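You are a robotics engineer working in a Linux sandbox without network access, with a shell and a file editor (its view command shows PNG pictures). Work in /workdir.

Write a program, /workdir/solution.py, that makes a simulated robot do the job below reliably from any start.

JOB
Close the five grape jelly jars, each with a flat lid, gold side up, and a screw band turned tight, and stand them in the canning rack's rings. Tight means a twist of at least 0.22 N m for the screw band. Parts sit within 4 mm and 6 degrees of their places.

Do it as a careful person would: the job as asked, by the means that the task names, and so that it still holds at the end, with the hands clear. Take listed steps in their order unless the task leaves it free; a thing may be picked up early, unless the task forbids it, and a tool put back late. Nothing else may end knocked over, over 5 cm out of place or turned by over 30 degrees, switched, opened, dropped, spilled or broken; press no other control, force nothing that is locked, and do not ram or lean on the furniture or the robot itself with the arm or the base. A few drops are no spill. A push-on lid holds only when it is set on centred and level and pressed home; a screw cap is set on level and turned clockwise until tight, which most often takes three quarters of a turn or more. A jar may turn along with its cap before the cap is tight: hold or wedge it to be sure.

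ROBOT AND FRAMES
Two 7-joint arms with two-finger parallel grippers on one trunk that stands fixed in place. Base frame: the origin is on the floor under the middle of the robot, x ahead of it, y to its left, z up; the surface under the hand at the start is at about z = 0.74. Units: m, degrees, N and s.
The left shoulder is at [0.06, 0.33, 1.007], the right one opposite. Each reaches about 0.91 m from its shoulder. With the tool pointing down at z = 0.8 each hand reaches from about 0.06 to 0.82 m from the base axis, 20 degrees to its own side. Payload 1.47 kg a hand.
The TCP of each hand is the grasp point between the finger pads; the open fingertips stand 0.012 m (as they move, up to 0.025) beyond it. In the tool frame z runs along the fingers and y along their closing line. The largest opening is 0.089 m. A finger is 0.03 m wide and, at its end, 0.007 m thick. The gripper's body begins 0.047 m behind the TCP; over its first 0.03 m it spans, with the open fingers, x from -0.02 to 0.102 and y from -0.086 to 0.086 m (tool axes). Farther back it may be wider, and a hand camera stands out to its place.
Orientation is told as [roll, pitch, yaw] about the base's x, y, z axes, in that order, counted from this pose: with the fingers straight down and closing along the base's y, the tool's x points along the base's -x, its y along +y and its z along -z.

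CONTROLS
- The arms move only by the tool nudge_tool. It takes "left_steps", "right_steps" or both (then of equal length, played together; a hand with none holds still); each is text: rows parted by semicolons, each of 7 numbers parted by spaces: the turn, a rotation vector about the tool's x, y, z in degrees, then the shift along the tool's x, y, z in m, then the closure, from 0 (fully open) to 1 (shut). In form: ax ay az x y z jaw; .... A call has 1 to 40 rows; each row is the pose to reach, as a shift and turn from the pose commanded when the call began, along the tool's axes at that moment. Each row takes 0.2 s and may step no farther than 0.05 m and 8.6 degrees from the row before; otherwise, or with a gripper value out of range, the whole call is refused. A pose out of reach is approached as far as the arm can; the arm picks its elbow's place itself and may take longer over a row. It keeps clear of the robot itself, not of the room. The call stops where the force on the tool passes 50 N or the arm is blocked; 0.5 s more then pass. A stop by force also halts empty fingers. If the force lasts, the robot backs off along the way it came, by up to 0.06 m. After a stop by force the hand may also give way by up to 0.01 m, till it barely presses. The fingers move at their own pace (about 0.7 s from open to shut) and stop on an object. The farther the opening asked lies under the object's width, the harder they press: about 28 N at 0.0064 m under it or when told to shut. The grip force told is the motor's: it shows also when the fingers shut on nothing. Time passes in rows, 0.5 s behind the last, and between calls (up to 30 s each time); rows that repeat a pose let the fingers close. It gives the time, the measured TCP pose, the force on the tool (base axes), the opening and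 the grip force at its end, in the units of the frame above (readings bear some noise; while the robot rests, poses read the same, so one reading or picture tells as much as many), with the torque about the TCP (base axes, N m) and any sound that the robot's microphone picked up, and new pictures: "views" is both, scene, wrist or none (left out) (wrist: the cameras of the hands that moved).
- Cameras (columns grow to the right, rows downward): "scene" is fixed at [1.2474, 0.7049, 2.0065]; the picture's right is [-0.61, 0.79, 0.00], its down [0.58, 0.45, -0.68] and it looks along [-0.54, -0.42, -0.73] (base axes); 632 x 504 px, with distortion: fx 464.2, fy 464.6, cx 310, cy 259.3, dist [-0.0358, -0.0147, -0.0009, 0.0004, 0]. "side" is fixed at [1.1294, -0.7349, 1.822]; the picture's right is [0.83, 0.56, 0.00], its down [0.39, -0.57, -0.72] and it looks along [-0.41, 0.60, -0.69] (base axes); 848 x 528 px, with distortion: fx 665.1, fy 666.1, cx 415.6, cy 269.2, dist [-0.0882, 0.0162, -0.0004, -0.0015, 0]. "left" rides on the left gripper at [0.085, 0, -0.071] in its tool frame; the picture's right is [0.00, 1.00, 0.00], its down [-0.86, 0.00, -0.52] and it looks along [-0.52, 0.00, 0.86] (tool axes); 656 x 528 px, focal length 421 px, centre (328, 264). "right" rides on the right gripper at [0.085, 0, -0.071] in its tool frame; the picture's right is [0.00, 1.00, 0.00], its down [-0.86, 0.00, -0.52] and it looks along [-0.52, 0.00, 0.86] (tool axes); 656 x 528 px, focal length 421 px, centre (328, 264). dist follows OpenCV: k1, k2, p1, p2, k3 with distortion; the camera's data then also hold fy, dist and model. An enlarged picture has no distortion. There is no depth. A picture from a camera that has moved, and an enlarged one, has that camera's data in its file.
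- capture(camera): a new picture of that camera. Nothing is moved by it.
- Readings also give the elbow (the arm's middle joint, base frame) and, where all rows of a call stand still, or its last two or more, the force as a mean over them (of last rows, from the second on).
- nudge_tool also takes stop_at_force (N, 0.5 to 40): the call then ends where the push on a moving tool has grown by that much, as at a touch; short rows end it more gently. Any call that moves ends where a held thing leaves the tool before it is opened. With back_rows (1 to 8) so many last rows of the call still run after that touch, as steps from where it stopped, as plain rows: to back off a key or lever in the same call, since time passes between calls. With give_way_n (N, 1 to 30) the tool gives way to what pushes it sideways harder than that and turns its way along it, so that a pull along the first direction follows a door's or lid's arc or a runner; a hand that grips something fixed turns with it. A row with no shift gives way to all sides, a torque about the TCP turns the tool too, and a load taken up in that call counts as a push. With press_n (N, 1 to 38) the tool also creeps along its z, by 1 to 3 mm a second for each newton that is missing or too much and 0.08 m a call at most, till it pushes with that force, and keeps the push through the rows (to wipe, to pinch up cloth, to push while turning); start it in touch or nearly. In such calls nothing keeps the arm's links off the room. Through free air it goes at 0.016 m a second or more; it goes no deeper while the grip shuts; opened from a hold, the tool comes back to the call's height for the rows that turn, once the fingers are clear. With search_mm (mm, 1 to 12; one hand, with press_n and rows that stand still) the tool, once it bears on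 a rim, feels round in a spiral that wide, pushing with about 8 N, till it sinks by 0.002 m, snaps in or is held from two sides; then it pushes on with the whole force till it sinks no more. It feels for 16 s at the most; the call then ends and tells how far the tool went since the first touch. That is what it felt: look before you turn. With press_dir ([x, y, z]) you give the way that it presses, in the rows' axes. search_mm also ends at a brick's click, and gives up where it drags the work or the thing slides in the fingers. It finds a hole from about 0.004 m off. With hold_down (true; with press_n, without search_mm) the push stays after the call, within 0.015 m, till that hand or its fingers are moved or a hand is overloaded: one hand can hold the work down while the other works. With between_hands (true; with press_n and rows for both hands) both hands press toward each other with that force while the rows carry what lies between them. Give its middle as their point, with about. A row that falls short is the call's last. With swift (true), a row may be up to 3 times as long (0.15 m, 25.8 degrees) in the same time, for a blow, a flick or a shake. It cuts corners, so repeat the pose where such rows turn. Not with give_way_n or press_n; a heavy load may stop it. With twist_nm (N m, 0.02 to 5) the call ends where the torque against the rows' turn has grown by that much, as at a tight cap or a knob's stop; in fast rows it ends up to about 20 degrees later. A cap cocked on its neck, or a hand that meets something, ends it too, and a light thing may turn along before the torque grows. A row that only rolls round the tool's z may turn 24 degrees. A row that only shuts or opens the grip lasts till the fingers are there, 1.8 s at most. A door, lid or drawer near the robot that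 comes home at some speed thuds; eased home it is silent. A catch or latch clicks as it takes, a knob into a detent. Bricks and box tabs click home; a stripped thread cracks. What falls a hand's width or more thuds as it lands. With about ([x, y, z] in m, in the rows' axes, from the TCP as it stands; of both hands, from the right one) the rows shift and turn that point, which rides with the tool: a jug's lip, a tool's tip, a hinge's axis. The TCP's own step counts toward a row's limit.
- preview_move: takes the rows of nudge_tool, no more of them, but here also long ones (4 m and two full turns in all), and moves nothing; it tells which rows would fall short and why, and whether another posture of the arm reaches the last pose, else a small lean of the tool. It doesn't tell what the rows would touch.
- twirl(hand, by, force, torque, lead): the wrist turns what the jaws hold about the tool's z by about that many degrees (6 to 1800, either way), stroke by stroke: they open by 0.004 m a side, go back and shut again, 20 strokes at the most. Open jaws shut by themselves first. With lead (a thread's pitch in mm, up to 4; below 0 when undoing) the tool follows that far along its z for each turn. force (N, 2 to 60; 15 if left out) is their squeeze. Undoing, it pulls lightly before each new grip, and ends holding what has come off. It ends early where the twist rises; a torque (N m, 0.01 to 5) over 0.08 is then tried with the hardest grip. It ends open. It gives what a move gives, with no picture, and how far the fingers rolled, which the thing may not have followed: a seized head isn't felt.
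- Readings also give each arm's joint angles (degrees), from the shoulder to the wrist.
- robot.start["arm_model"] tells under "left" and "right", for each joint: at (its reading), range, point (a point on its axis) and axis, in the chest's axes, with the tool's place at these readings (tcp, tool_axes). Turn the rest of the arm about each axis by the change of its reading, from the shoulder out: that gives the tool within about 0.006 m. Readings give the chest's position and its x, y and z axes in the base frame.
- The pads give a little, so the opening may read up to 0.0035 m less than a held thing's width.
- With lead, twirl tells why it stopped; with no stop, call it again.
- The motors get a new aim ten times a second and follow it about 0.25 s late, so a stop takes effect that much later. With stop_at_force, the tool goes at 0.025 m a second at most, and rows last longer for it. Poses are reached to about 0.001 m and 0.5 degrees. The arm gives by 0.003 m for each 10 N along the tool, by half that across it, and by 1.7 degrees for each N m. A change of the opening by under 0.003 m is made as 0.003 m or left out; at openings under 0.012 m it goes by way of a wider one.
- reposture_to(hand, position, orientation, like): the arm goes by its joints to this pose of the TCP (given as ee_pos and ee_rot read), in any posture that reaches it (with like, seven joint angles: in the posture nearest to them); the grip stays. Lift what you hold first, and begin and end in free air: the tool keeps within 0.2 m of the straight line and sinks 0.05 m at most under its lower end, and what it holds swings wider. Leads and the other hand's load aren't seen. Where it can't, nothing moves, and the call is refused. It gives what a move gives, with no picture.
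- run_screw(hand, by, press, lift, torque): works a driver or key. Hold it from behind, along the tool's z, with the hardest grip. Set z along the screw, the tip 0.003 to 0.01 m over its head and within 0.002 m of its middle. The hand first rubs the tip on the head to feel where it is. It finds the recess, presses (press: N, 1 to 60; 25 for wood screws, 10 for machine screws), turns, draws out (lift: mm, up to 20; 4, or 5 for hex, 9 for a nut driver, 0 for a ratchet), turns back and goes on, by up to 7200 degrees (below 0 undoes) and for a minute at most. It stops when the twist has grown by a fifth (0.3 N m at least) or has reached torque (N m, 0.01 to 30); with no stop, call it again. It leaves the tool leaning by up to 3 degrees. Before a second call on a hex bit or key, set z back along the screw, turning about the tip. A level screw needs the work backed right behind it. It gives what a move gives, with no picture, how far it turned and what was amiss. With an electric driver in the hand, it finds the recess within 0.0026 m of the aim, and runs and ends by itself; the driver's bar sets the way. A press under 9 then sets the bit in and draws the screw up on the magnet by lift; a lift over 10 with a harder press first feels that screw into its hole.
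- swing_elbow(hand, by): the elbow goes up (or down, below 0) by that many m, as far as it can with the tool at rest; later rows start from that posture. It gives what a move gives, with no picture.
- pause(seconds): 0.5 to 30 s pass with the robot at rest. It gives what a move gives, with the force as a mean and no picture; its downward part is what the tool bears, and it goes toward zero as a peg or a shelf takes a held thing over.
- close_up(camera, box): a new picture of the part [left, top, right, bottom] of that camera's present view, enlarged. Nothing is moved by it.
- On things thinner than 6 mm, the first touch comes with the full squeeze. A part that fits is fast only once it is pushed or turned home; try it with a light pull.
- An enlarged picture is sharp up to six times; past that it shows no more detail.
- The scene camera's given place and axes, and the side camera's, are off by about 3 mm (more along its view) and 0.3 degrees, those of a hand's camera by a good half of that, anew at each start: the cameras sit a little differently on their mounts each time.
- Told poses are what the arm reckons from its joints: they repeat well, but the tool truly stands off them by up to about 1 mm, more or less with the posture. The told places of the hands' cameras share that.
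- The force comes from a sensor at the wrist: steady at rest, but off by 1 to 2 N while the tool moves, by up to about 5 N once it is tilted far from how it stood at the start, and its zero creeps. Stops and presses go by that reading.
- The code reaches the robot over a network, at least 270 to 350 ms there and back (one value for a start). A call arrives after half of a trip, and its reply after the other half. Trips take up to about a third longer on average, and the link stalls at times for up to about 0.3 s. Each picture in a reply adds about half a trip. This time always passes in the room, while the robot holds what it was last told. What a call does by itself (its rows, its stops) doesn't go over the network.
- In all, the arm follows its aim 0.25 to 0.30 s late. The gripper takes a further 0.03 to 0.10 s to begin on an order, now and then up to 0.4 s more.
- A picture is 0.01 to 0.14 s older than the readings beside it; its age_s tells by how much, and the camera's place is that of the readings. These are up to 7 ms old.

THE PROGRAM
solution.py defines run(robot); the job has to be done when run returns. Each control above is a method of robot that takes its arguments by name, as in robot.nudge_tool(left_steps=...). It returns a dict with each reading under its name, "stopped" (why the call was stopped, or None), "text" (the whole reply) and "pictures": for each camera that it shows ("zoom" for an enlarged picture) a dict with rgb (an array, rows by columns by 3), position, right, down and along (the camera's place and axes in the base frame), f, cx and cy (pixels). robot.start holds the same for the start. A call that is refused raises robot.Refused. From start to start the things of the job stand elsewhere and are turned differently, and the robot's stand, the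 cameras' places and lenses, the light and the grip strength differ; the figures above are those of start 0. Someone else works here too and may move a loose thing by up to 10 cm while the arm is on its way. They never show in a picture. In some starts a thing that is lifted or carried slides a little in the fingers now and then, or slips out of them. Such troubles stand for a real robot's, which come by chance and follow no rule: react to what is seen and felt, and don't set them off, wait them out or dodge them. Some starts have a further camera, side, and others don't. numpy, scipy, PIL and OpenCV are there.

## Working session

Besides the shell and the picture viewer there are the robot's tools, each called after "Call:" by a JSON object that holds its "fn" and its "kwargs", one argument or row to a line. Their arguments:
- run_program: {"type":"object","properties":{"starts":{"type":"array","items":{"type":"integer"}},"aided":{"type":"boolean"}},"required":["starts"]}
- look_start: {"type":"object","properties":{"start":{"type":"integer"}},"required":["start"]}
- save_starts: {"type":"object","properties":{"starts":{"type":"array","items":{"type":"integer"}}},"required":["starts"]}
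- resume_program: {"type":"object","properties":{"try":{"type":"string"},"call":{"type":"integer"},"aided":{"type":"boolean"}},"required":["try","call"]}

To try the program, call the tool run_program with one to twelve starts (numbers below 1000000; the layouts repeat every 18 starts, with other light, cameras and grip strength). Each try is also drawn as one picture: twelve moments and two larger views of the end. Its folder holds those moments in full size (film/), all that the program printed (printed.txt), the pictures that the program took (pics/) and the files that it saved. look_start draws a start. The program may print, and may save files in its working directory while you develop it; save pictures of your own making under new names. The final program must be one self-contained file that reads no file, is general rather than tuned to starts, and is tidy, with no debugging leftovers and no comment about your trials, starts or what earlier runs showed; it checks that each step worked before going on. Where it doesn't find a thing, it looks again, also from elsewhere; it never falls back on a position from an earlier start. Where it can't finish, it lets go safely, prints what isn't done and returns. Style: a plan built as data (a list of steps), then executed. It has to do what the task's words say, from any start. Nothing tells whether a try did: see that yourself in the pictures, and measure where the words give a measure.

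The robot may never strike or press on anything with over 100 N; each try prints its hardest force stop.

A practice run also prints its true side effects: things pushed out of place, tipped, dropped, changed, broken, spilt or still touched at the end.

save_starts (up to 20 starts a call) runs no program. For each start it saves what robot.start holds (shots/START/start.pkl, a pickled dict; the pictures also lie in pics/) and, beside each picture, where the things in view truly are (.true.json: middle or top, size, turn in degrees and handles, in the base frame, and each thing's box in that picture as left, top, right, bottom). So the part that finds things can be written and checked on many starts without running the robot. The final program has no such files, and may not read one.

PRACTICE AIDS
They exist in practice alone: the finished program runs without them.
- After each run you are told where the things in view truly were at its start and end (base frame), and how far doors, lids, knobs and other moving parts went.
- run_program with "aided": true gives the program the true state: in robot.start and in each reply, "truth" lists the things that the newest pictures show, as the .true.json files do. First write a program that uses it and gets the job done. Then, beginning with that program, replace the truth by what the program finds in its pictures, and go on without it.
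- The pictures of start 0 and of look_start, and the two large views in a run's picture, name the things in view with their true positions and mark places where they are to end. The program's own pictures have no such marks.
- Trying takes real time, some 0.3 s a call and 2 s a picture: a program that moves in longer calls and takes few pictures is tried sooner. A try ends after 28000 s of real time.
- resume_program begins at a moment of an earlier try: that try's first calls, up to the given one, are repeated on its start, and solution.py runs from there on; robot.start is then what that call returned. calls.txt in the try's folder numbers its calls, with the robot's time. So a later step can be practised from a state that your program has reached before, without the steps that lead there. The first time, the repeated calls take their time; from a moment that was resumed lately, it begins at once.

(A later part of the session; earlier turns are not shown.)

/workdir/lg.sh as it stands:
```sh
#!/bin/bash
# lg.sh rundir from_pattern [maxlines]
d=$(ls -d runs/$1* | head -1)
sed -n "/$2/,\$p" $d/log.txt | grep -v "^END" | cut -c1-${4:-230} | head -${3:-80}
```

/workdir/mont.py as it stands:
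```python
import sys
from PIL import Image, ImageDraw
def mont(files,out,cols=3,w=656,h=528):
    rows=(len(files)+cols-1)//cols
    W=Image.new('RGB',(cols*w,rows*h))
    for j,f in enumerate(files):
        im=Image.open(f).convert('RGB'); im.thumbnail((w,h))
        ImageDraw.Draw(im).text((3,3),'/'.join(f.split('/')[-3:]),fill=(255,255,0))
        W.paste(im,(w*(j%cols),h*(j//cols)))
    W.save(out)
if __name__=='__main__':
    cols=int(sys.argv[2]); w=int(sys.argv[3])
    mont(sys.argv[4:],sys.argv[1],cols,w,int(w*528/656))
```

```bash
cd /workdir; cp final.py keep_v1.py; grep "^==\|TROUBLE" runs/017*/log.txt | head -24; ./lg.sh 017 "== centre the lid of jar 1" 125 200
```

```text
== get ready call 0 real 0 in calls 0
== find the things call 2 real 6 in calls 6
== calibrate the right camera call 10 real 26 in calls 23
== calibrate the left camera call 24 real 57 in calls 52
== bring jar 1 to the work place call 38 real 88 in calls 82
== lay a lid on jar 1 call 55 real 126 in calls 120
== centre the lid of jar 1 call 75 real 181 in calls 173
== set a band on jar 1 call 85 real 204 in calls 196
== tighten the band of jar 1 call 105 real 259 in calls 249
== stand jar 1 in the rack call 144 real 458 in calls 448
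== bring jar 2 to the work place call 161 real 542 in calls 530
== lay a lid on jar 2 call 180 real 604 in calls 591
== centre the lid of jar 2 call 197 real 660 in calls 647
== set a band on jar 2 call 207 real 695 in calls 681
== tighten the band of jar 2 call 226 real 759 in calls 744
== stand jar 2 in the rack call 264 real 1057 in calls 1041
== bring jar 3 to the work place call 303 real 1274 in calls 1255
== lay a lid on jar 3 call 322 real 1349 in calls 1330
== centre the lid of jar 3 call 340 real 1434 in calls 1413
== set a band on jar 3 call 350 real 1473 in calls 1452
== tighten the band of jar 3 call 369 real 1551 in calls 1529
== stand jar 3 in the rack call 409 real 1775 in calls 1752
== bring jar 4 to the work place call 429 real 1855 in calls 1830
== lay a lid on jar 4 call 448 real 1928 in calls 1902
== centre the lid of jar 1 call 75 real 181 in calls 173
76 nudge r 19  t 167.2 [0.4817,0.1184,0.8697] [-0.1,0.0,-178.5] [-0.2,-0.1,0.1] tz -0.01 w 0.0821 0.1 [32,35,19,87,-12,60,53] 
77 nudge r 5 {'stop_at_force': 6} t 169.2 [0.4815,0.1182,0.8497] [0.0,-0.1,-177.9] [0.1,0.0,0.0] tz -0.01 w 0.0821 0.1 [32,36,19,88,-13,58,52] 
78 nudge r 1  t 171.3 [0.4816,0.1178,0.8496] [-0.2,-0.1,-178.0] [-0.3,-0.7,0.2] tz -0.01 w 0.0597 16.8 [32,36,19,88,-13,58,52] 
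79 nudge r 1  t 172.6 [0.4815,0.1181,0.8498] [-0.2,-0.1,-178.0] [-0.1,-0.4,0.3] tz -0.01 w 0.0737 0.0 [32,36,19,88,-13,58,52] 
80 nudge r 20  t 177.6 [0.4813,0.1188,0.87] [-0.1,0.0,-88.4] [-0.2,-0.1,0.1] tz -0.01 w 0.0815 0.0 [22,38,33,86,-22,63,-32] 
81 nudge r 6 {'stop_at_force': 6} t 179.8 [0.4809,0.1189,0.8502] [-0.1,0.0,-88.4] [-0.1,-0.1,-0.1] tz 0.0 w 0.0815 0.0 [22,39,33,87,-23,60,-31] 
82 nudge r 1  t 181.9 [0.4816,0.1185,0.8501] [-0.1,0.0,-88.0] [0.6,-0.2,0.2] tz -0.01 w 0.0597 16.7 [22,39,33,87,-23,60,-32] 
83 nudge r 1  t 183.3 [0.4811,0.1189,0.85] [0.2,-0.4,-87.9] [0.1,0.0,0.2] tz -0.01 w 0.0737 0.1 [22,39,32,87,-24,60,-31] 
84 nudge r 4  t 185.0 [0.4814,0.1185,0.9008] [0.2,-0.4,-87.9] [-0.3,-0.2,0.1] tz -0.01 w 0.0737 0.0 [22,36,34,84,-21,67,-33] 
   fit 85 lid [0.481  0.1179 0.8382] tilt 1.7 score 0.73 moved [-0.4 -0.7  0.2] ERR [-2.  -0.2  0.2] 0
   lvl 85 lid [0.4809 0.1181 0.8386] tilt 1.2 score 0.72 moved [-0.4 -0.5  0.6] ERR [-2.   0.1  0.6] 0
== set a band on jar 1 call 85 real 204 in calls 196
86 nudge r 1  t 187.3 [0.4816,0.1184,0.9006] [0.2,-0.4,-87.9] [-0.3,-0.1,0.1] tz -0.01 w 0.0883 0.1 [22,36,34,84,-21,67,-33] 
87 nudge r 5  t 189.2 [0.4817,0.1186,0.9703] [0.2,-0.4,-87.9] [-0.2,-0.1,-0.1] tz 0.0 w 0.0883 0.1 [23,34,35,76,-19,76,-35] 
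88 repos r 1  t 191.6 [0.5399,-0.14,1.1704] [-0.2,31.0,179.8] [-0.3,-0.1,0.4] tz 0.0 w 0.0883 0.1 [2,-14,21,109,-8,56,27] 
90 nudge r 16  t 196.7 [0.506,-0.0071,0.8245] [0.0,0.1,126.3] [-0.3,-0.3,0.1] tz 0.0 w 0.0883 0.0 [10,28,29,108,-18,49,102] 
   fit 91 band [ 0.5067 -0.0048  0.7653] tilt 0.5 score 0.79 moved [ 0.7  1.2 -0.2] ERR [-1.4  0.2 -0.2] 0
92 nudge r 3  t 199.1 [0.5066,-0.0051,0.7979] [0.1,0.1,125.8] [0.0,-0.1,0.1] tz -0.01 w 0.0797 0.2 [12,31,27,108,-20,46,103] 
93 nudge r 7 {'stop_at_force': 6} t 201.6 [0.507,-0.0045,0.7722] [0.1,0.1,126.2] [0.0,0.0,0.2] tz -0.01 w 0.0797 0.1 [13,34,26,108,-21,43,104] 
94 nudge r 1  t 203.5 [0.5068,-0.0045,0.7722] [0.1,0.1,126.2] [0.0,-0.1,0.3] tz -0.01 w 0.0651 27.6 [13,34,26,108,-21,43,104] 
95 nudge r 3  t 205.1 [0.5067,-0.0047,0.7872] [0.1,0.1,126.2] [0.0,-0.3,-0.1] tz -0.01 w 0.0651 27.4 [12,32,26,108,-20,44,103] 
96 nudge r 31  t 212.3 [0.4825,0.0694,0.9136] [-0.1,0.2,-88.2] [0.1,0.0,0.3] tz -0.02 w 0.0651 27.6 [-2,38,59,93,-34,69,-27] 
   fit 97 band [0.4811 0.0714 0.9066] tilt 0.1 score 0.73 moved [-1.4  1.9 -0. ] ERR [-1.9  0.4  0.1] 0
   lvl 98 lid [0.4813 0.118  0.8384] tilt 1.1 score 0.73 moved [ 0.3 -0.1  0.4] ERR [-1.7 -0.1  0.4] 0
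99 nudge r 5  t 215.9 [0.483,0.1169,0.8773] [0.5,0.0,-88.3] [0.1,-0.2,0.0] tz -0.01 w 0.0651 27.1 [9,45,54,85,-38,69,-24] 
100 nudge r 3  t 217.5 [0.4822,0.1154,0.8662] [0.1,0.4,-88.3] [-0.2,-0.1,0.3] tz -0.01 w 0.0651 27.9 [8,46,53,86,-38,67,-23] 
101 nudge r 2  t 218.9 [0.483,0.116,0.8663] [-0.3,0.1,-88.2] [-0.2,-0.2,0.1] tz -0.01 w 0.0651 27.9 [9,46,53,85,-38,68,-24] 
102 nudge r 11 {'stop_at_force': 5} t 222.0 [0.4827,0.1163,0.853] [0.3,0.0,-88.3] [0.3,0.3,1.9] tz -0.02 w 0.0651 28.0 [9,47,52,87,-39,66,-23] 
103 nudge r 1  t 223.4 [0.4819,0.1155,0.852] [0.3,0.0,-88.3] [0.0,-0.2,0.4] tz -0.01 w 0.0797 0.0 [9,47,52,87,-39,66,-23] 
104 nudge r 4  t 225.2 [0.4826,0.1158,0.9116] [0.3,0.1,-88.3] [0.1,0.0,0.1] tz -0.02 w 0.0791 0.0 [8,44,56,83,-37,73,-24] 
   fit 105 band [0.4823 0.1184 0.846 ] tilt 0.4 score 0.79 moved [ 1.   0.4 -0.5] ERR [-1.6  0.4  0.5] 0
== tighten the band of jar 1 call 105 real 259 in calls 249
106 nudge r 4  t 227.7 [0.4827,0.1163,0.9703] [0.4,0.1,-88.3] [-0.1,-0.1,-0.2] tz -0.02 w 0.0888 0.1 [10,41,57,76,-34,80,-27] 
107 repos r 1  t 230.5 [0.4496,-0.0993,0.9999] [0.0,0.0,-159.8] [-0.1,0.0,0.4] tz -0.01 w 0.0888 0.1 [9,-5,21,116,2,68,9] 
108 repos r 1  t 235.2 [0.3973,0.0199,0.9759] [-0.3,82.9,-168.1] [-0.1,-0.1,0.1] tz -0.02 w 0.0888 0.0 [58,-6,8,150,-116,63,149] 
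109 nudge r 8  t 237.8 [0.3973,0.1007,0.8051] [-0.2,82.9,-168.6] [-0.3,-0.2,0.2] tz 0.0 w 0.0888 0.0 [62,36,11,129,-119,81,163] 
   fit 110 band [0.4822 0.1181 0.8459] tilt 0.0 score 0.62 moved [-0.1 -0.3 -0.6] ERR [-1.8  0.1  0.4] 0
111 nudge r 17 {'stop_at_force': 8} t 242.9 [0.4742,0.1166,0.796] [-0.7,82.9,-168.6] [0.0,-0.3,0.2] tz 0.01 w 0.0888 0.0 [58,41,5,120,-127,74,162] 
112 nudge r 1  t 245.1 [0.4744,0.1165,0.7961] [2.1,83.1,-165.9] [-0.2,-0.3,0.0] tz -0.01 w 0.0629 28.0 [58,41,5,120,-126,74,162] 
113 nudge l 12  t 248.5 [0.4831,0.1172,0.9065] [0.0,-0.3,-168.0] [-0.1,0.6,-0.4] tz 0.01 w 0.0756 0.0 [10,5,17,122,-2,54,40] 
   fit 114 band [0.4845 0.1202 0.8453] tilt 0.0 score 0.8 moved [2.2 1.8 1.3] ERR [ 0.5  1.2 -0.2] 0
115 nudge l 8  t 251.9 [0.4846,0.1204,0.8784] [0.0,-0.1,-115.9] [-0.1,0.3,-0.3] tz 0.01 w 0.0756 0.0 [13,7,13,124,-2,49,92] 
116 nudge l 8 {'stop_at_force': 6} t 254.6 [0.4844,0.1203,0.8485] [0.2,0.3,-116.0] [0.1,0.5,-0.6] tz 0.02 w 0.0756 0.0 [14,10,13,126,-4,44,93] 
117 nudge l 2  t 255.9 [0.4845,0.1202,0.8487] [0.0,-0.1,-116.0] [0.1,0.4,-0.3] tz 0.01 w 0.0756 0.2 [13,10,13,126,-3,44,93] 
118 nudge l 1  t 257.8 [0.4846,0.1203,0.8489] [-0.1,-0.1,-116.0] [-1.3,1.6,2.1] tz 0.02 w 0.0648 27.8 [13,10,13,126,-3,44,93] 
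119 nudge l 16 {'twist_nm': 0.25} t 262.0 [0.4848,0.1192,0.8469] [0.1,-0.1,140.0] [0.7,-0.1,2.2] tz 0.03 w 0.0648 27.3 [4,11,23,125,-6,44,-9] 
120 nudge l 1  t 263.4 [0.485,0.1204,0.8462] [0.1,-0.1,140.0] [-0.2,0.6,-0.7] tz 0.01 w 0.0788 0.1 [4,11,23,126,-6,44,-9] 
121 nudge l 15  t 267.4 [0.4845,0.1195,0.8471] [0.1,-0.1,-116.1] [0.0,0.4,-0.5] tz 0.0 w 0.0788 0.0 [15,10,12,126,-3,44,92] 
122 nudge l 1  t 269.6 [0.4843,0.1197,0.8472] [0.1,-0.1,-116.1] [0.0,0.3,-0.3] tz 0.0 w 0.0651 27.8 [15,10,12,126,-3,44,92] 
123 nudge l 16 {'twist_nm': 0.25} t 273.8 [0.4844,0.1195,0.8452] [0.2,-0.1,140.1] [0.0,0.5,-0.5] tz 0.03 w 0.0651 27.2 [5,11,21,126,-6,44,-10] 
124 nudge l 1  t 275.1 [0.4844,0.1195,0.8452] [0.2,-0.1,140.1] [-0.1,0.4,-0.6] tz 0.0 w 0.0791 0.0 [5,11,21,126,-6,44,-9] 
125 nudge l 15  t 279.1 [0.4845,0.1202,0.8451] [0.4,0.3,-116.0] [-0.1,0.8,-0.5] tz 0.0 w 0.0791 0.0 [16,10,11,126,-3,43,93] 
126 nudge l 1  t 281.1 [0.4844,0.1202,0.8452] [0.4,0.3,-116.0] [0.0,0.6,-0.6] tz 0.0 w 0.0651 27.6 [16,10,11,126,-3,43,93] 
127 nudge l 16 {'twist_nm': 0.25} t 285.3 [0.4843,0.1198,0.8433] [0.2,0.3,139.7] [0.5,-2.2,-0.4] tz 0.03 w 0.0651 27.4 [6,11,20,126,-5,43,-10] 
128 nudge l 1  t 286.7 [0.4848,0.1206,0.8433] [-0.3,0.5,139.7] [-0.1,0.5,-0.6] tz 0.0 w 0.0797 0.1 [6,11,20,126,-6,43,-10] 
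129 nudge l 15  t 290.8 [0.4841,0.1199,0.8428] [-0.4,-0.1,-115.8] [-0.1,0.3,-0.3] tz 0.0 w 0.0797 0.1 [17,11,9,126,-2,44,92] 
130 nudge l 1  t 292.7 [0.4841,0.1198,0.843] [-0.3,-0.1,-115.9] [0.1,0.3,-0.2] tz -0.01 w 0.0651 27.8 [17,11,9,126,-2,44,92] 
131 nudge l 16 {'twist_nm': 0.25} t 295.7 [0.484,0.12,0.8423] [-0.4,-0.2,-168.7] [0.9,1.3,-0.2] tz -0.02 w 0.0645 26.5 [12,11,14,126,-4,44,41] {'stopped': 'stopped in row 10 (left hand): the torque gr
132 nudge l 2  t 297.1 [0.4837,0.12,0.8421] [-0.4,-0.2,-170.8] [0.3,0.2,-0.4] tz 0.03 w 0.0645 27.0 [12,11,14,126,-4,44,39] 
133 nudge l 2  t 298.4 [0.4837,0.12,0.8421] [-0.4,-0.2,-172.4] [0.2,0.3,-0.5] tz 0.25 w 0.0645 27.2 [12,11,15,126,-4,44,37] 
134 nudge l 2  t 299.7 [0.4838,0.12,0.8421] [-0.3,-0.3,-173.7] [0.1,-0.5,-0.5] tz 0.55 w 0.0645 26.8 [12,11,15,126,-4,44,36] 
135 nudge l 1  t 301.1 [0.4836,0.12,0.842] [-0.4,-0.3,-174.7] [-0.1,0.7,-0.3] tz 0.01 w 0.0788 0.1 [12,11,15,126,-4,44,35] 
136 nudge l 4  t 302.9 [0.4834,0.12,0.9025] [-0.3,-0.2,-174.7] [0.1,0.3,-0.4] tz -0.01 w 0.0788 0.1 [12,5,15,122,-2,53,33] 
   fit 137 band [0.4844 0.1203 0.8394] tilt 0.1 score 0.79 moved [ 2.1  1.9 -0.6] ERR [ 0.4  1.3 -0.1] 0
138 nudge l 5  t 305.6 [0.4834,0.1201,0.9694] [-0.3,-0.2,-174.7] [0.1,0.3,-0.5] tz 0.0 w 0.0788 0.1 [11,1,15,116,0,64,32] 
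139 repos l 1  t 307.8 [0.4199,0.4305,1.0199] [0.1,9.7,-179.8] [0.1,0.6,-0.9] tz -0.01 w 0.0788 0.0 [-3,-28,-12,137,-4,62,-12] 
140 nudge r 1  t 309.6 [0.4742,0.1168,0.7961] [-1.1,83.3,-169.5] [0.0,-0.2,0.2] tz -0.01 w 0.0888 0.0 [58,41,6,119,-126,74,162] 
141 nudge r 5  t 311.6 [0.3962,0.1003,0.8059] [-1.1,83.3,-169.5] [0.0,0.2,0.1] tz -0.05 w 0.0888 0.0 [63,36,10,129,-118,81,164] 
142 nudge r 6  t 313.9 [0.3961,0.021,0.9754] [-0.6,83.3,-169.0] [0.0,0.1,0.2] tz -0.05 w 0.0888 0.0 [57,-5,10,150,-115,64,149] 
143 repos r 1  t 317.9 [0.4505,-0.1501,1.0202] [0.1,0.2,-160.2] [-0.1,-0.1,0.4] tz -0.02 w 0.0888 0.0 [13,-10,11,118,2,71,3] 
144 repos r 1  t 319.5 [0.4201,-0.4312,1.0201] [-0.2,10.2,179.7] [0.0,-0.1,-0.2] tz -0.02 w 0.0888 0.1 [-4,-29,-11,137,-3,61,-13] 
== stand jar 1 in the rack call 144 real 458 in calls 448
145 nudge l 1  t 320.9 [0.4197,0.4298,1.0203] [-0.3,10.0,-179.9] [0.3,0.5,-0.9] tz -0.01 w 0.0888 0.1 [-3,-29,-12,137,-4,61,-12] 
146 repos l 1  t 323.0 [0.6104,0.178,0.9898] [-0.4,30.9,179.6] [-0.1,0.9,-1.1] tz -0.09 w 0.0888 0.1 [10,1,7,123,-20,27,32] 
   rack 147 [0.6682 0.1786 0.7391] -1.4 score 0.82 moved [-2.  -0.2  1.1] ERR [-0.8  1.6 -0.9] 0.6
148 nudge l 11  t 327.3 [0.4828,0.1179,0.9004] [0.3,10.1,153.4] [0.5,0.4,-0.5] tz -0.01 w 0.0888 0.0 [15,-1,12,133,1,38,-1] 
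   fit 149 band [0.4843 0.1203 0.8386] tilt 0.2 score 0.77 moved [ 2.   1.9 -1.4] ERR [ 0.3  1.3 -0.9] 0
150 nudge l 3  t 329.7 [0.4834,0.1208,0.8722] [-0.2,10.2,153.8] [0.2,0.7,-0.8] tz -0.02 w 0.0797 0.1 [15,2,11,135,-1,33,1] 
151 nudge l 10 {'stop_at_force': 6} t 332.6 [0.4844,0.1197,0.8279] [0.3,10.0,153.9] [0.4,0.5,-0.7] tz -0.01 w 0.0797 0.1 [15,8,11,136,-3,26,2] 
152 nudge l 1  t 334.6 [0.4844,0.1194,0.8283] [0.3,10.0,153.9] [0.1,0.4,0.2] tz -0.01 w 0.0645 28.1 [15,8,11,136,-3,26,2] 
153 nudge l 3  t 336.2 [0.4849,0.1195,0.844] [0.3,10.0,153.9] [0.5,0.4,-4.7] tz -0.01 w 0.0645 27.7 [15,6,11,136,-2,29,1] 
154 nudge l 18  t 340.8 [0.7432,0.1768,0.8751] [0.4,10.0,167.2] [0.1,0.7,-4.7] tz 0.0 w 0.0645 28.0 [10,44,4,72,-3,54,1] 
   rack 155 [0.669  0.179  0.7415] -2.5 score 0.9 moved [0.8 0.4 2.4] ERR [0.  2.  1.5] -0.5
   fit 156 band [0.7428 0.1772 0.8854] tilt 0.1 score 0.75 moved [0.  0.2 0.1] ERR [-0.2  1.2 -1.1] 0
157 nudge l 2  t 343.8 [0.7445,0.1751,0.8703] [0.3,10.0,167.2] [0.2,0.6,-4.6] tz -0.02 w 0.0645 28.3 [10,44,4,72,-3,54,1] 
158 nudge l 30 {'stop_at_force': 3.0} t 350.3 [0.7451,0.1757,0.8332] [0.4,9.9,167.7] [0.1,0.6,-2.5] tz -0.01 w 0.0645 27.5 [10,47,4,73,-3,50,2] {'stopped': "stopped in row 28 (left hand): the force on
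159 nudge l 1  t 351.6 [0.7452,0.1756,0.8333] [0.4,10.0,167.7] [0.2,0.7,-0.8] tz -0.02 w 0.0783 0.1 [10,47,4,73,-3,50,2] 
160 nudge l 4  t 353.4 [0.7442,0.1746,0.8934] [0.0,10.1,167.6] [0.1,0.5,-1.0] tz -0.01 w 0.0783 0.0 [10,43,4,70,-3,57,2] 
   fit 161 band [0.7451 0.1764 0.8434] tilt 0.5 score 0.76 moved [ 1.1  0.6 -2.1] ERR [ 0.1  1.5 -1.1] 0
== bring jar 2 to the work place call 161 real 542 in calls 530
162 nudge l 1  t 355.6 [0.7443,0.1748,0.893] [0.0,10.1,167.6] [0.0,0.7,-1.0] tz -0.02 w 0.0888 0.1 [10,43,4,70,-3,57,2] 
163 nudge l 5  t 357.6 [0.7448,0.1748,0.9695] [0.0,10.1,167.6] [0.4,0.5,-0.8] tz -0.01 w 0.0888 0.1 [10,41,4,60,-3,68,2] 
164 repos l 1  t 359.8 [0.5788,0.4307,1.1702] [-0.2,31.0,-180.0] [0.4,1.1,-0.8] tz -0.08 w 0.0888 0.0 [-2,-12,-10,108,5,54,-14] 
166 repos l 1  t 362.7 [0.4983,0.179,1.0797] [0.0,30.9,-179.8] [0.3,0.8,-1.1] tz -0.06 w 0.0888 0.0 [4,-25,16,133,-6,42,24] 
168 nudge l 13  t 367.0 [0.6891,0.3895,0.9053] [-0.1,-0.1,-174.8] [0.3,0.2,-0.4] tz 0.0 w 0.0888 0.1 [-7,35,2,78,-2,67,1] 
   fit 169 jar [0.688  0.3911 0.844 ] tilt 0.7 score 0.81 moved [ 1.   1.1 -0. ] ERR [ 0.6  1.1 -0. ] 0
170 nudge l 3  t 369.3 [0.6875,0.3905,0.8752] [-0.1,0.0,-174.3] [0.1,0.5,-0.3] tz 0.01 w 0.078 0.1 [-7,36,2,82,-2,62,1] 
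171 nudge l 14 {'stop_at_force': 6} t 373.1 [0.6883,0.3915,0.8139] [0.3,0.2,-174.3] [0.3,0.5,-0.3] tz 0.0 w 0.078 0.0 [-8,40,2,85,-1,54,1] 
172 nudge l 1  t 375.0 [0.6885,0.3908,0.8144] [0.3,0.2,-174.4] [0.2,0.3,0.0] tz -0.01 w 0.0629 27.8 [-7,41,2,85,-2,54,1] 
173 nudge l 3  t 376.6 [0.6881,0.3915,0.8291] [0.3,0.2,-174.3] [0.3,0.3,-4.1] tz 0.0 w 0.0629 27.7 [-7,39,2,84,-1,56,1] 
174 nudge l 20  t 381.6 [0.484,0.1213,0.821] [0.4,0.3,153.5] [0.0,0.5,-4.0] tz 0.01 w 0.0629 27.8 [9,14,17,127,-6,40,4] 
175 nudge l 18 {'stop_at_force': 3.0} t 385.1 [0.4838,0.1211,0.8063] [0.4,0.3,153.5] [0.0,0.1,-3.4] tz 0.0 w 0.0629 27.9 [9,15,17,128,-7,38,4] {'stopped': "stopped in row 12 (left hand): the force on 
176 nudge l 1  t 386.4 [0.484,0.1211,0.8064] [0.2,-0.1,153.5] [0.1,0.3,-0.4] tz -0.01 w 0.0772 0.1 [10,16,17,127,-7,38,5] 
177 nudge l 5  t 388.3 [0.4837,0.1206,0.8869] [0.2,0.1,153.6] [0.2,0.8,-0.6] tz 0.01 w 0.0772 0.1 [8,6,18,124,-2,50,2] 
   fit 178 jar [0.4833 0.1216 0.8358] tilt 0.2 score 0.76 moved [-0.7  0.6 -0.2] ERR [ 0.2  0.5 -0.2] 0
179 nudge l 6  t 391.2 [0.4833,0.1204,0.9694] [0.2,0.0,153.6] [0.4,0.5,-0.7] tz 0.0 w 0.0772 0.1 [8,0,18,116,0,64,0] 
180 repos l 1  t 393.1 [0.4191,0.4308,1.0203] [0.0,9.9,-179.9] [0.2,0.6,-0.8] tz -0.02 w 0.0772 0.0 [-3,-29,-12,137,-4,62,-12] 
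== lay a lid on jar 2 call 180 real 604 in calls 591
181 repos r 1  t 395.9 [0.5403,-0.1414,1.1701] [0.1,31.3,-180.0] [0.0,-0.1,0.2] tz -0.03 w 0.0888 0.1 [-1,-15,23,109,-8,56,26] 
183 nudge r 16  t 401.9 [0.6647,-0.0943,0.8189] [-0.2,-0.3,-148.9] [-0.1,-0.2,0.3] tz -0.02 w 0.0888 0.0 [8,46,19,77,-16,60,-1] 
   fit 184 lid [ 0.6683 -0.0944  0.7607] tilt 0.4 score 0.77 moved [1.3 1.6 0.7] ERR [-1.7  0.6  0.7] 0
   lvl 184 lid [ 0.6683 -0.0944  0.7607] tilt 0.4 score 0.77 moved [1.3 1.6 0.7] ERR [-1.7  0.6  0.7] 0
185 nudge r 3  t 404.3 [0.6686,-0.094,0.7932] [0.2,0.1,-148.9] [0.0,-0.1,0.1] tz -0.02 w 0.074 0.1 [8,48,18,77,-17,57,-1] 
186 nudge r 5 {'stop_at_force': 6} t 406.3 [0.6677,-0.0942,0.7737] [-0.3,0.0,-148.9] [-0.2,-0.2,0.4] tz -0.02 w 0.074 0.1 [8,50,18,77,-17,55,-1] 
187 nudge r 1  t 407.7 [0.6679,-0.0944,0.7741] [-0.3,0.0,-148.9] [-0.2,-0.2,0.3] tz -0.02 w 0.0591 18.2 [8,50,18,77,-17,55,-1] 
188 nudge r 3  t 409.2 [0.6683,-0.0945,0.7891] [-0.3,0.0,-148.9] [0.0,-0.2,0.3] tz -0.02 w 0.0591 18.0 [8,49,18,77,-16,57,-1] 
189 nudge r 20  t 414.2 [0.4847,0.0735,0.9109] [-0.3,-0.1,-87.9] [0.1,0.0,0.0] tz -0.02 w 0.0591 18.8 [12,30,39,92,-20,65,-36] 
   fit 190 lid [0.4832 0.0736 0.8967] tilt 1.4 score 0.7 moved [-1.4 -0.2 -0.8] ERR [-1.8 -0.4 -0.3] 1
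   lvl 190 lid [0.4832 0.0737 0.8969] tilt 1.2 score 0.7 moved [-1.4 -0.1 -0.7] ERR [-1.8 -0.3 -0.1] 1
   lvl 191 jar [0.481  0.1213 0.8362] tilt 0.9 score 0.7 moved [-2.2 -0.3  0.2] ERR [-1.7  1.   0.2] 0
192 nudge r 6  t 417.8 [0.4822,0.1211,0.8687] [-0.3,-0.1,-87.9] [0.2,-0.4,0.1] tz -0.03 w 0.0591 18.3 [20,40,36,85,-24,64,-31] 
193 nudge r 2  t 419.1 [0.4824,0.1213,0.8625] [-0.3,-0.1,-88.4] [0.1,-0.1,0.4] tz -0.02 w 0.0591 17.9 [20,40,36,85,-25,63,-30] 
194 nudge r 5 {'stop_at_force': 3.0} t 421.1 [0.4828,0.1208,0.8568] [-0.3,-0.1,-88.4] [0.2,-0.2,0.1] tz -0.02 w 0.0591 17.9 [20,40,36,86,-25,62,-30] 
195 nudge r 1  t 422.4 [0.4828,0.1207,0.8567] [-0.3,-0.1,-87.9] [-0.1,-0.3,0.4] tz -0.02 w 0.0729 0.1 [20,40,36,86,-25,62,-31] 
```

View /workdir/runs/017_start0/film.png

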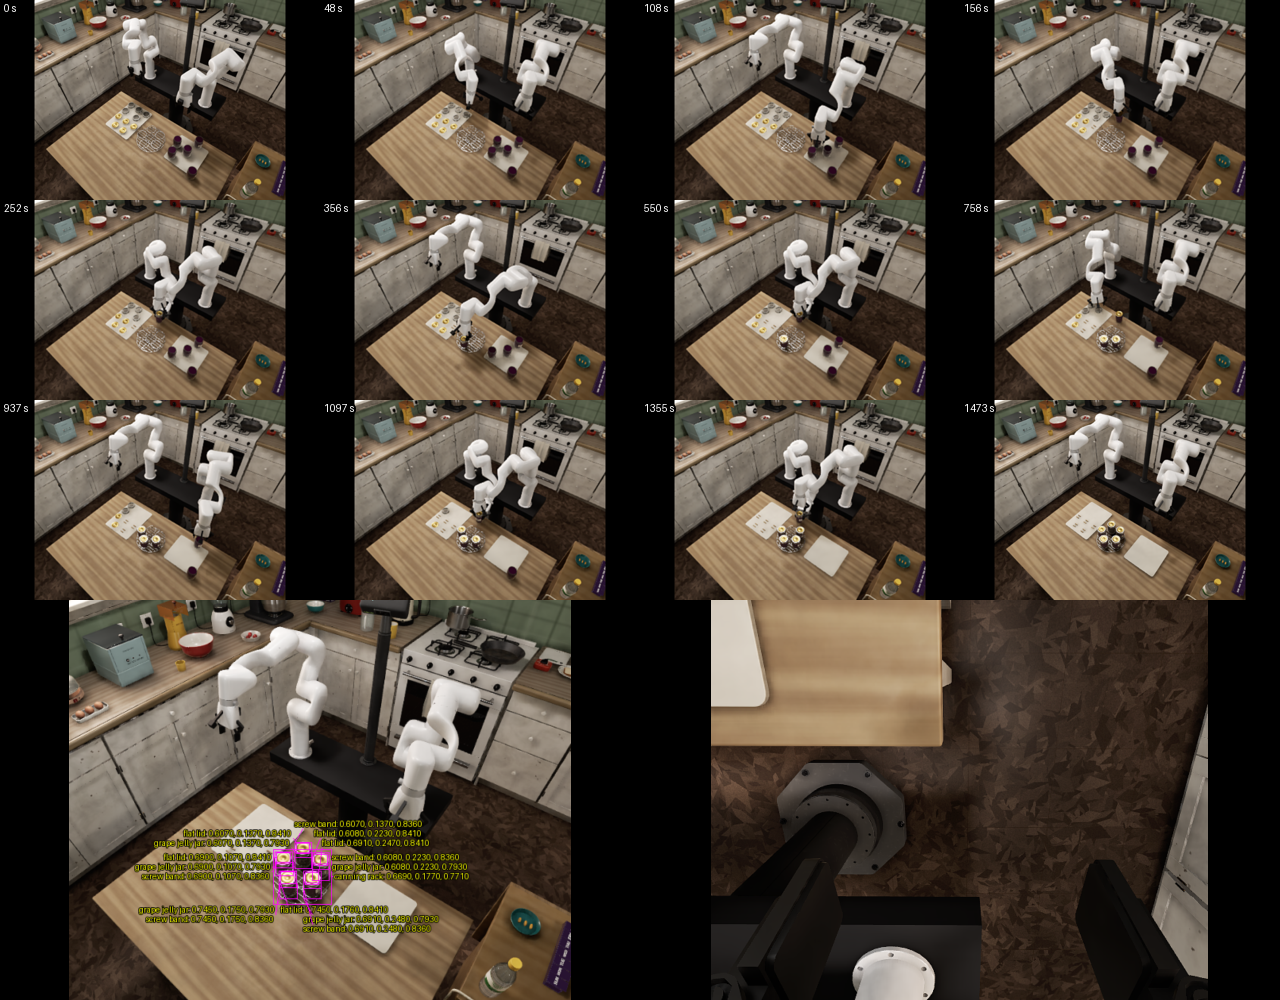

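```bash
cd /workdir && grep "^==\|TROUBLE" runs/017*/log.txt | tail -12 | cut -c1-80; ./lg.sh 017 "== stand jar 2" 62 150 | grep -v "repos" | awk '{ if ($1 ~ /^[0-9]+$/) {$NF=""}; print}' | cut -c1-135 | tail -48
```

```text
== lay a lid on jar 4 call 448 real 1928 in calls 1902
== centre the lid of jar 4 call 465 real 1996 in calls 1969
== set a band on jar 4 call 475 real 2038 in calls 2010
== tighten the band of jar 4 call 496 real 2122 in calls 2093
== stand jar 4 in the rack call 535 real 2391 in calls 2360
== bring jar 5 to the work place call 555 real 2475 in calls 2444
== lay a lid on jar 5 call 574 real 2536 in calls 2504
== centre the lid of jar 5 call 593 real 2604 in calls 2571
== set a band on jar 5 call 603 real 2649 in calls 2615
== tighten the band of jar 5 call 625 real 2740 in calls 2705
== stand jar 5 in the rack call 664 real 3079 in calls 3043
== take the hands clear call 683 real 3189 in calls 3152
274 nudge l 19 t 600.3 [0.6924,0.2501,0.8781] [-0.6,-0.1,123.1] [0.1,0.6,-4.6] tz 0.02 w 0.0651 27.7 
   rack 275 [0.6677 0.1782 0.7374] -1.8 score 0.87 moved [-0.3 -0.5 -2. ] ERR [-1.3  1.2 -2.6] 0.2
   fit 276 band [0.6915 0.2515 0.8833] tilt 4.0 score 0.55 moved [-0.6  0.9 -2.1] ERR [-0.5  0.9 -3.2] 0
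277 nudge l 2 t 603.2 [0.6942,0.2466,0.8714] [-2.5,-3.7,122.7] [0.2,0.5,-4.3] tz 0.02 w 0.0651 27.9 
278 nudge l 2 t 604.7 [0.6941,0.2481,0.8714] [-2.5,-3.6,122.7] [0.2,0.5,-4.2] tz 0.03 w 0.0651 27.2 
279 nudge l 30 {'stop_at_force': 3.0} t 608.2 [0.6942,0.2482,0.8572] [-2.4,-3.6,122.8] [0.0,-0.2,-3.8] tz 0.02 w 0.0651 27.7 [3,40,8,79
280 nudge l 6 t 610.5 [0.6935,0.2482,0.8789] [-2.5,-3.7,122.7] [0.0,0.7,-4.6] tz 0.01 w 0.0651 27.6 
   rack 281 [0.6689 0.178  0.7387] -1.7 score 0.88 moved [ 1.2 -0.2  1.4] ERR [-0.1  1.  -1.3] 0.3
   fit 282 band [0.6925 0.2498 0.8836] tilt 2.2 score 0.55 moved [-0.1  0.6 -0.6] ERR [-0.5  1.4 -3.9] 2
283 nudge l 2 t 613.4 [0.6984,0.2468,0.8732] [-3.4,-5.4,123.3] [0.4,0.6,-4.5] tz 0.02 w 0.0651 27.5 
284 nudge l 2 t 614.7 [0.6968,0.2474,0.8731] [-3.3,-5.9,122.8] [0.0,0.5,-4.5] tz 0.02 w 0.0651 27.5 
285 nudge l 2 t 616.0 [0.6983,0.2473,0.8725] [-3.3,-5.9,122.8] [-0.1,0.5,-4.7] tz 0.02 w 0.0651 27.6 
286 nudge l 2 t 617.5 [0.6973,0.247,0.8732] [-2.7,-5.8,122.7] [0.1,0.8,-4.5] tz 0.03 w 0.0651 27.0 
287 nudge l 30 {'stop_at_force': 3.0} t 620.9 [0.697,0.2464,0.8582] [-3.0,-5.8,122.7] [-0.5,-0.3,-3.6] tz 0.01 w 0.0651 28.0 [5,42,7,76
288 nudge l 6 t 623.1 [0.698,0.2481,0.8811] [-3.2,-5.8,123.3] [0.4,0.5,-4.7] tz 0.02 w 0.0651 27.8 
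   rack 289 [0.668  0.1784 0.7379] -1.7 score 0.88 moved [-0.9  0.5 -0.8] ERR [-1.   1.4 -2.1] 0.3
   fit 290 band [0.6965 0.2495 0.8857] tilt 0.3 score 0.53 moved [-0.5  0.  -0.2] ERR [-1.5  1.5 -3.8] 4
291 nudge l 3 t 626.1 [0.6941,0.2498,0.8721] [-3.2,-5.8,122.8] [-0.1,0.5,-4.6] tz 0.01 w 0.0651 27.4 
292 nudge l 30 {'stop_at_force': 3.0} t 629.5 [0.6942,0.249,0.8587] [-3.0,-5.7,122.8] [-0.1,-1.4,-3.6] tz 0.02 w 0.0651 27.2 [5,41,7,77
293 nudge l 6 t 631.6 [0.6942,0.2513,0.8807] [-3.6,-6.0,122.9] [0.1,0.7,-4.9] tz 0.01 w 0.0651 27.2 
   rack 294 [0.6677 0.1786 0.7379] -2.0 score 0.88 moved [-0.3  0.1 -0. ] ERR [-1.3  1.6 -2.1] 0.0
   fit 295 band [0.6938 0.2521 0.8875] tilt 4.1 score 0.7 moved [ 0.6 -0.6  2. ] ERR [-0.2  1.7 -1. ] 4
296 nudge l 3 t 634.7 [0.6911,0.2485,0.8705] [-1.2,-2.4,122.8] [0.2,0.7,-4.5] tz 0.02 w 0.0651 27.8 
297 nudge l 2 t 636.2 [0.691,0.2472,0.8695] [-1.6,-2.5,122.8] [0.1,1.0,-4.6] tz 0.02 w 0.0651 27.1 
298 nudge l 2 t 637.5 [0.6918,0.2479,0.8704] [-1.1,-2.5,122.7] [0.2,0.8,-4.4] tz 0.01 w 0.0651 27.2 
299 nudge l 2 t 638.9 [0.6908,0.2473,0.8698] [-1.6,-2.6,122.8] [0.3,0.5,-4.5] tz 0.01 w 0.0648 27.2 
300 nudge l 30 {'stop_at_force': 3.0} t 645.0 [0.6914,0.2477,0.8364] [-1.5,-2.6,122.8] [0.1,0.6,-2.4] tz 0.02 w 0.0648 27.3 [3,41,8,81,
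301 nudge l 1 t 646.4 [0.6916,0.2477,0.8366] [-1.5,-2.6,122.8] [0.3,0.7,-0.4] tz 0.01 w 0.0788 0.0 
302 nudge l 5 t 648.4 [0.6908,0.2478,0.8966] [-1.5,-2.6,122.8] [0.2,0.6,-0.5] tz 0.02 w 0.0788 0.1 
   fit 303 band [0.6914 0.2489 0.8437] tilt 0.1 score 0.82 moved [-1.9 -0.1  1.8] ERR [ 0.4  0.9 -0.8] 0
== bring jar 3 to the work place call 303 real 1274 in calls 1255
304 nudge l 1 t 650.5 [0.6911,0.2478,0.8963] [-1.5,-2.6,122.8] [0.3,0.4,-0.5] tz 0.02 w 0.0888 0.0 
305 nudge l 5 t 652.5 [0.6909,0.2482,0.9704] [-1.5,-2.6,122.8] [0.4,0.5,-0.7] tz 0.03 w 0.0888 0.1 
310 nudge l 13 t 661.8 [0.6094,0.4704,0.9041] [0.1,0.3,-165.6] [0.1,0.5,-0.3] tz 0.01 w 0.0888 0.0 
   fit 311 jar [0.6101 0.471  0.8436] tilt 0.4 score 0.81 moved [ 1.1  1.  -0.4] ERR [ 0.4  1.1 -0.4] 0
312 nudge l 3 t 664.0 [0.6093,0.4709,0.8755] [-0.2,-0.3,-165.6] [0.3,0.7,-0.5] tz 0.02 w 0.078 0.0 
313 nudge l 14 {'stop_at_force': 6} t 667.8 [0.6099,0.471,0.8136] [0.3,-0.1,-165.6] [0.1,0.3,-0.4] tz 0.01 w 0.078 0.1 
314 nudge l 1 t 669.7 [0.6101,0.4707,0.8141] [0.2,0.0,-165.6] [-0.2,0.5,-0.2] tz 0.0 w 0.0629 28.1 
315 nudge l 3 t 671.3 [0.6102,0.4708,0.8288] [0.2,-0.1,-165.6] [0.3,0.6,-4.5] tz 0.01 w 0.0629 27.4 
316 nudge l 22 t 676.6 [0.4847,0.1171,0.82] [0.0,0.1,153.4] [0.1,0.6,-4.4] tz 0.01 w 0.0629 27.6 
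317 nudge l 17 {'stop_at_force': 3.0} t 680.0 [0.4844,0.1179,0.8066] [0.0,0.1,153.5] [0.5,0.6,-3.5] tz 0.02 w 0.0629 27.7 [13,16,13,127
318 nudge l 1 t 681.4 [0.4845,0.1179,0.8068] [0.0,0.1,153.4] [0.2,0.6,-0.6] tz 0.02 w 0.0772 0.0 
319 nudge l 5 t 683.4 [0.4841,0.1185,0.887] [0.0,0.1,153.4] [0.4,0.4,-0.7] tz 0.02 w 0.0772 0.1 
   fit 320 jar [0.4845 0.1187 0.8357] tilt 0.4 score 0.77 moved [ 0.5  0.7 -0.3] ERR [ 0.6  0.4 -0.3] 0
321 nudge l 6 t 686.3 [0.4845,0.1184,0.9695] [0.0,0.1,153.5] [0.3,0.6,-0.9] tz 0.01 w 0.0772 0.0 
== lay a lid on jar 3 call 322 real 1349 in calls 1330
325 nudge r 16 t 696.8 [0.7472,-0.053,0.8206] [-0.2,20.4,-138.1] [0.0,0.2,0.5] tz -0.02 w 0.0883 0.0 
   fit 326 lid [ 0.7487 -0.0496  0.7601] tilt 0.4 score 0.79 moved [1.7 2.4 0.1] ERR [-2.2  0.4  0.1] 0
```

```bash
cd /workdir && python3 mont.py v/a.png 3 560 runs/017*/fit_0{156,276,282,290,295,110}.jpg; grep "^   fit" runs/017*/log.txt | awk '$3=="band"' | sed 's/.*fit \([0-9]*\).*tilt \([0-9.]*\) score \([0-9.]*\).*/\1:\3/' | tr '\n' ' '
```

```text
12:0.71 14:0.78 16:0.79 18:0.8 20:0.81 22:0.75 26:0.79 28:0.79 30:0.79 32:0.82 34:0.84 36:0.78 91:0.79 97:0.73 105:0.79 110:0.62 114:0.8 137:0.79 149:0.77 156:0.75 161:0.76 213:0.8 219:0.72 226:0.79 231:0.6 235:0.79 257:0.81 269:0.81 276:0.55 282:0.55 290:0.53 295:0.7 303:0.82 356:0.8 362:0.73 369:0.79 374:0.61 378:0.79 402:0.78 414:0.81 421:0.51 429:0.79 481:0.8 487:0.75 496:0.79 501:0.6 505:0.79 528:0.79 540:0.82 547:0.76 555:0.81 609:0.77 615:0.73 625:0.79 630:0.6 634:0.79 657:0.79 669:0.8 676:0.52 683:0.82 
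```

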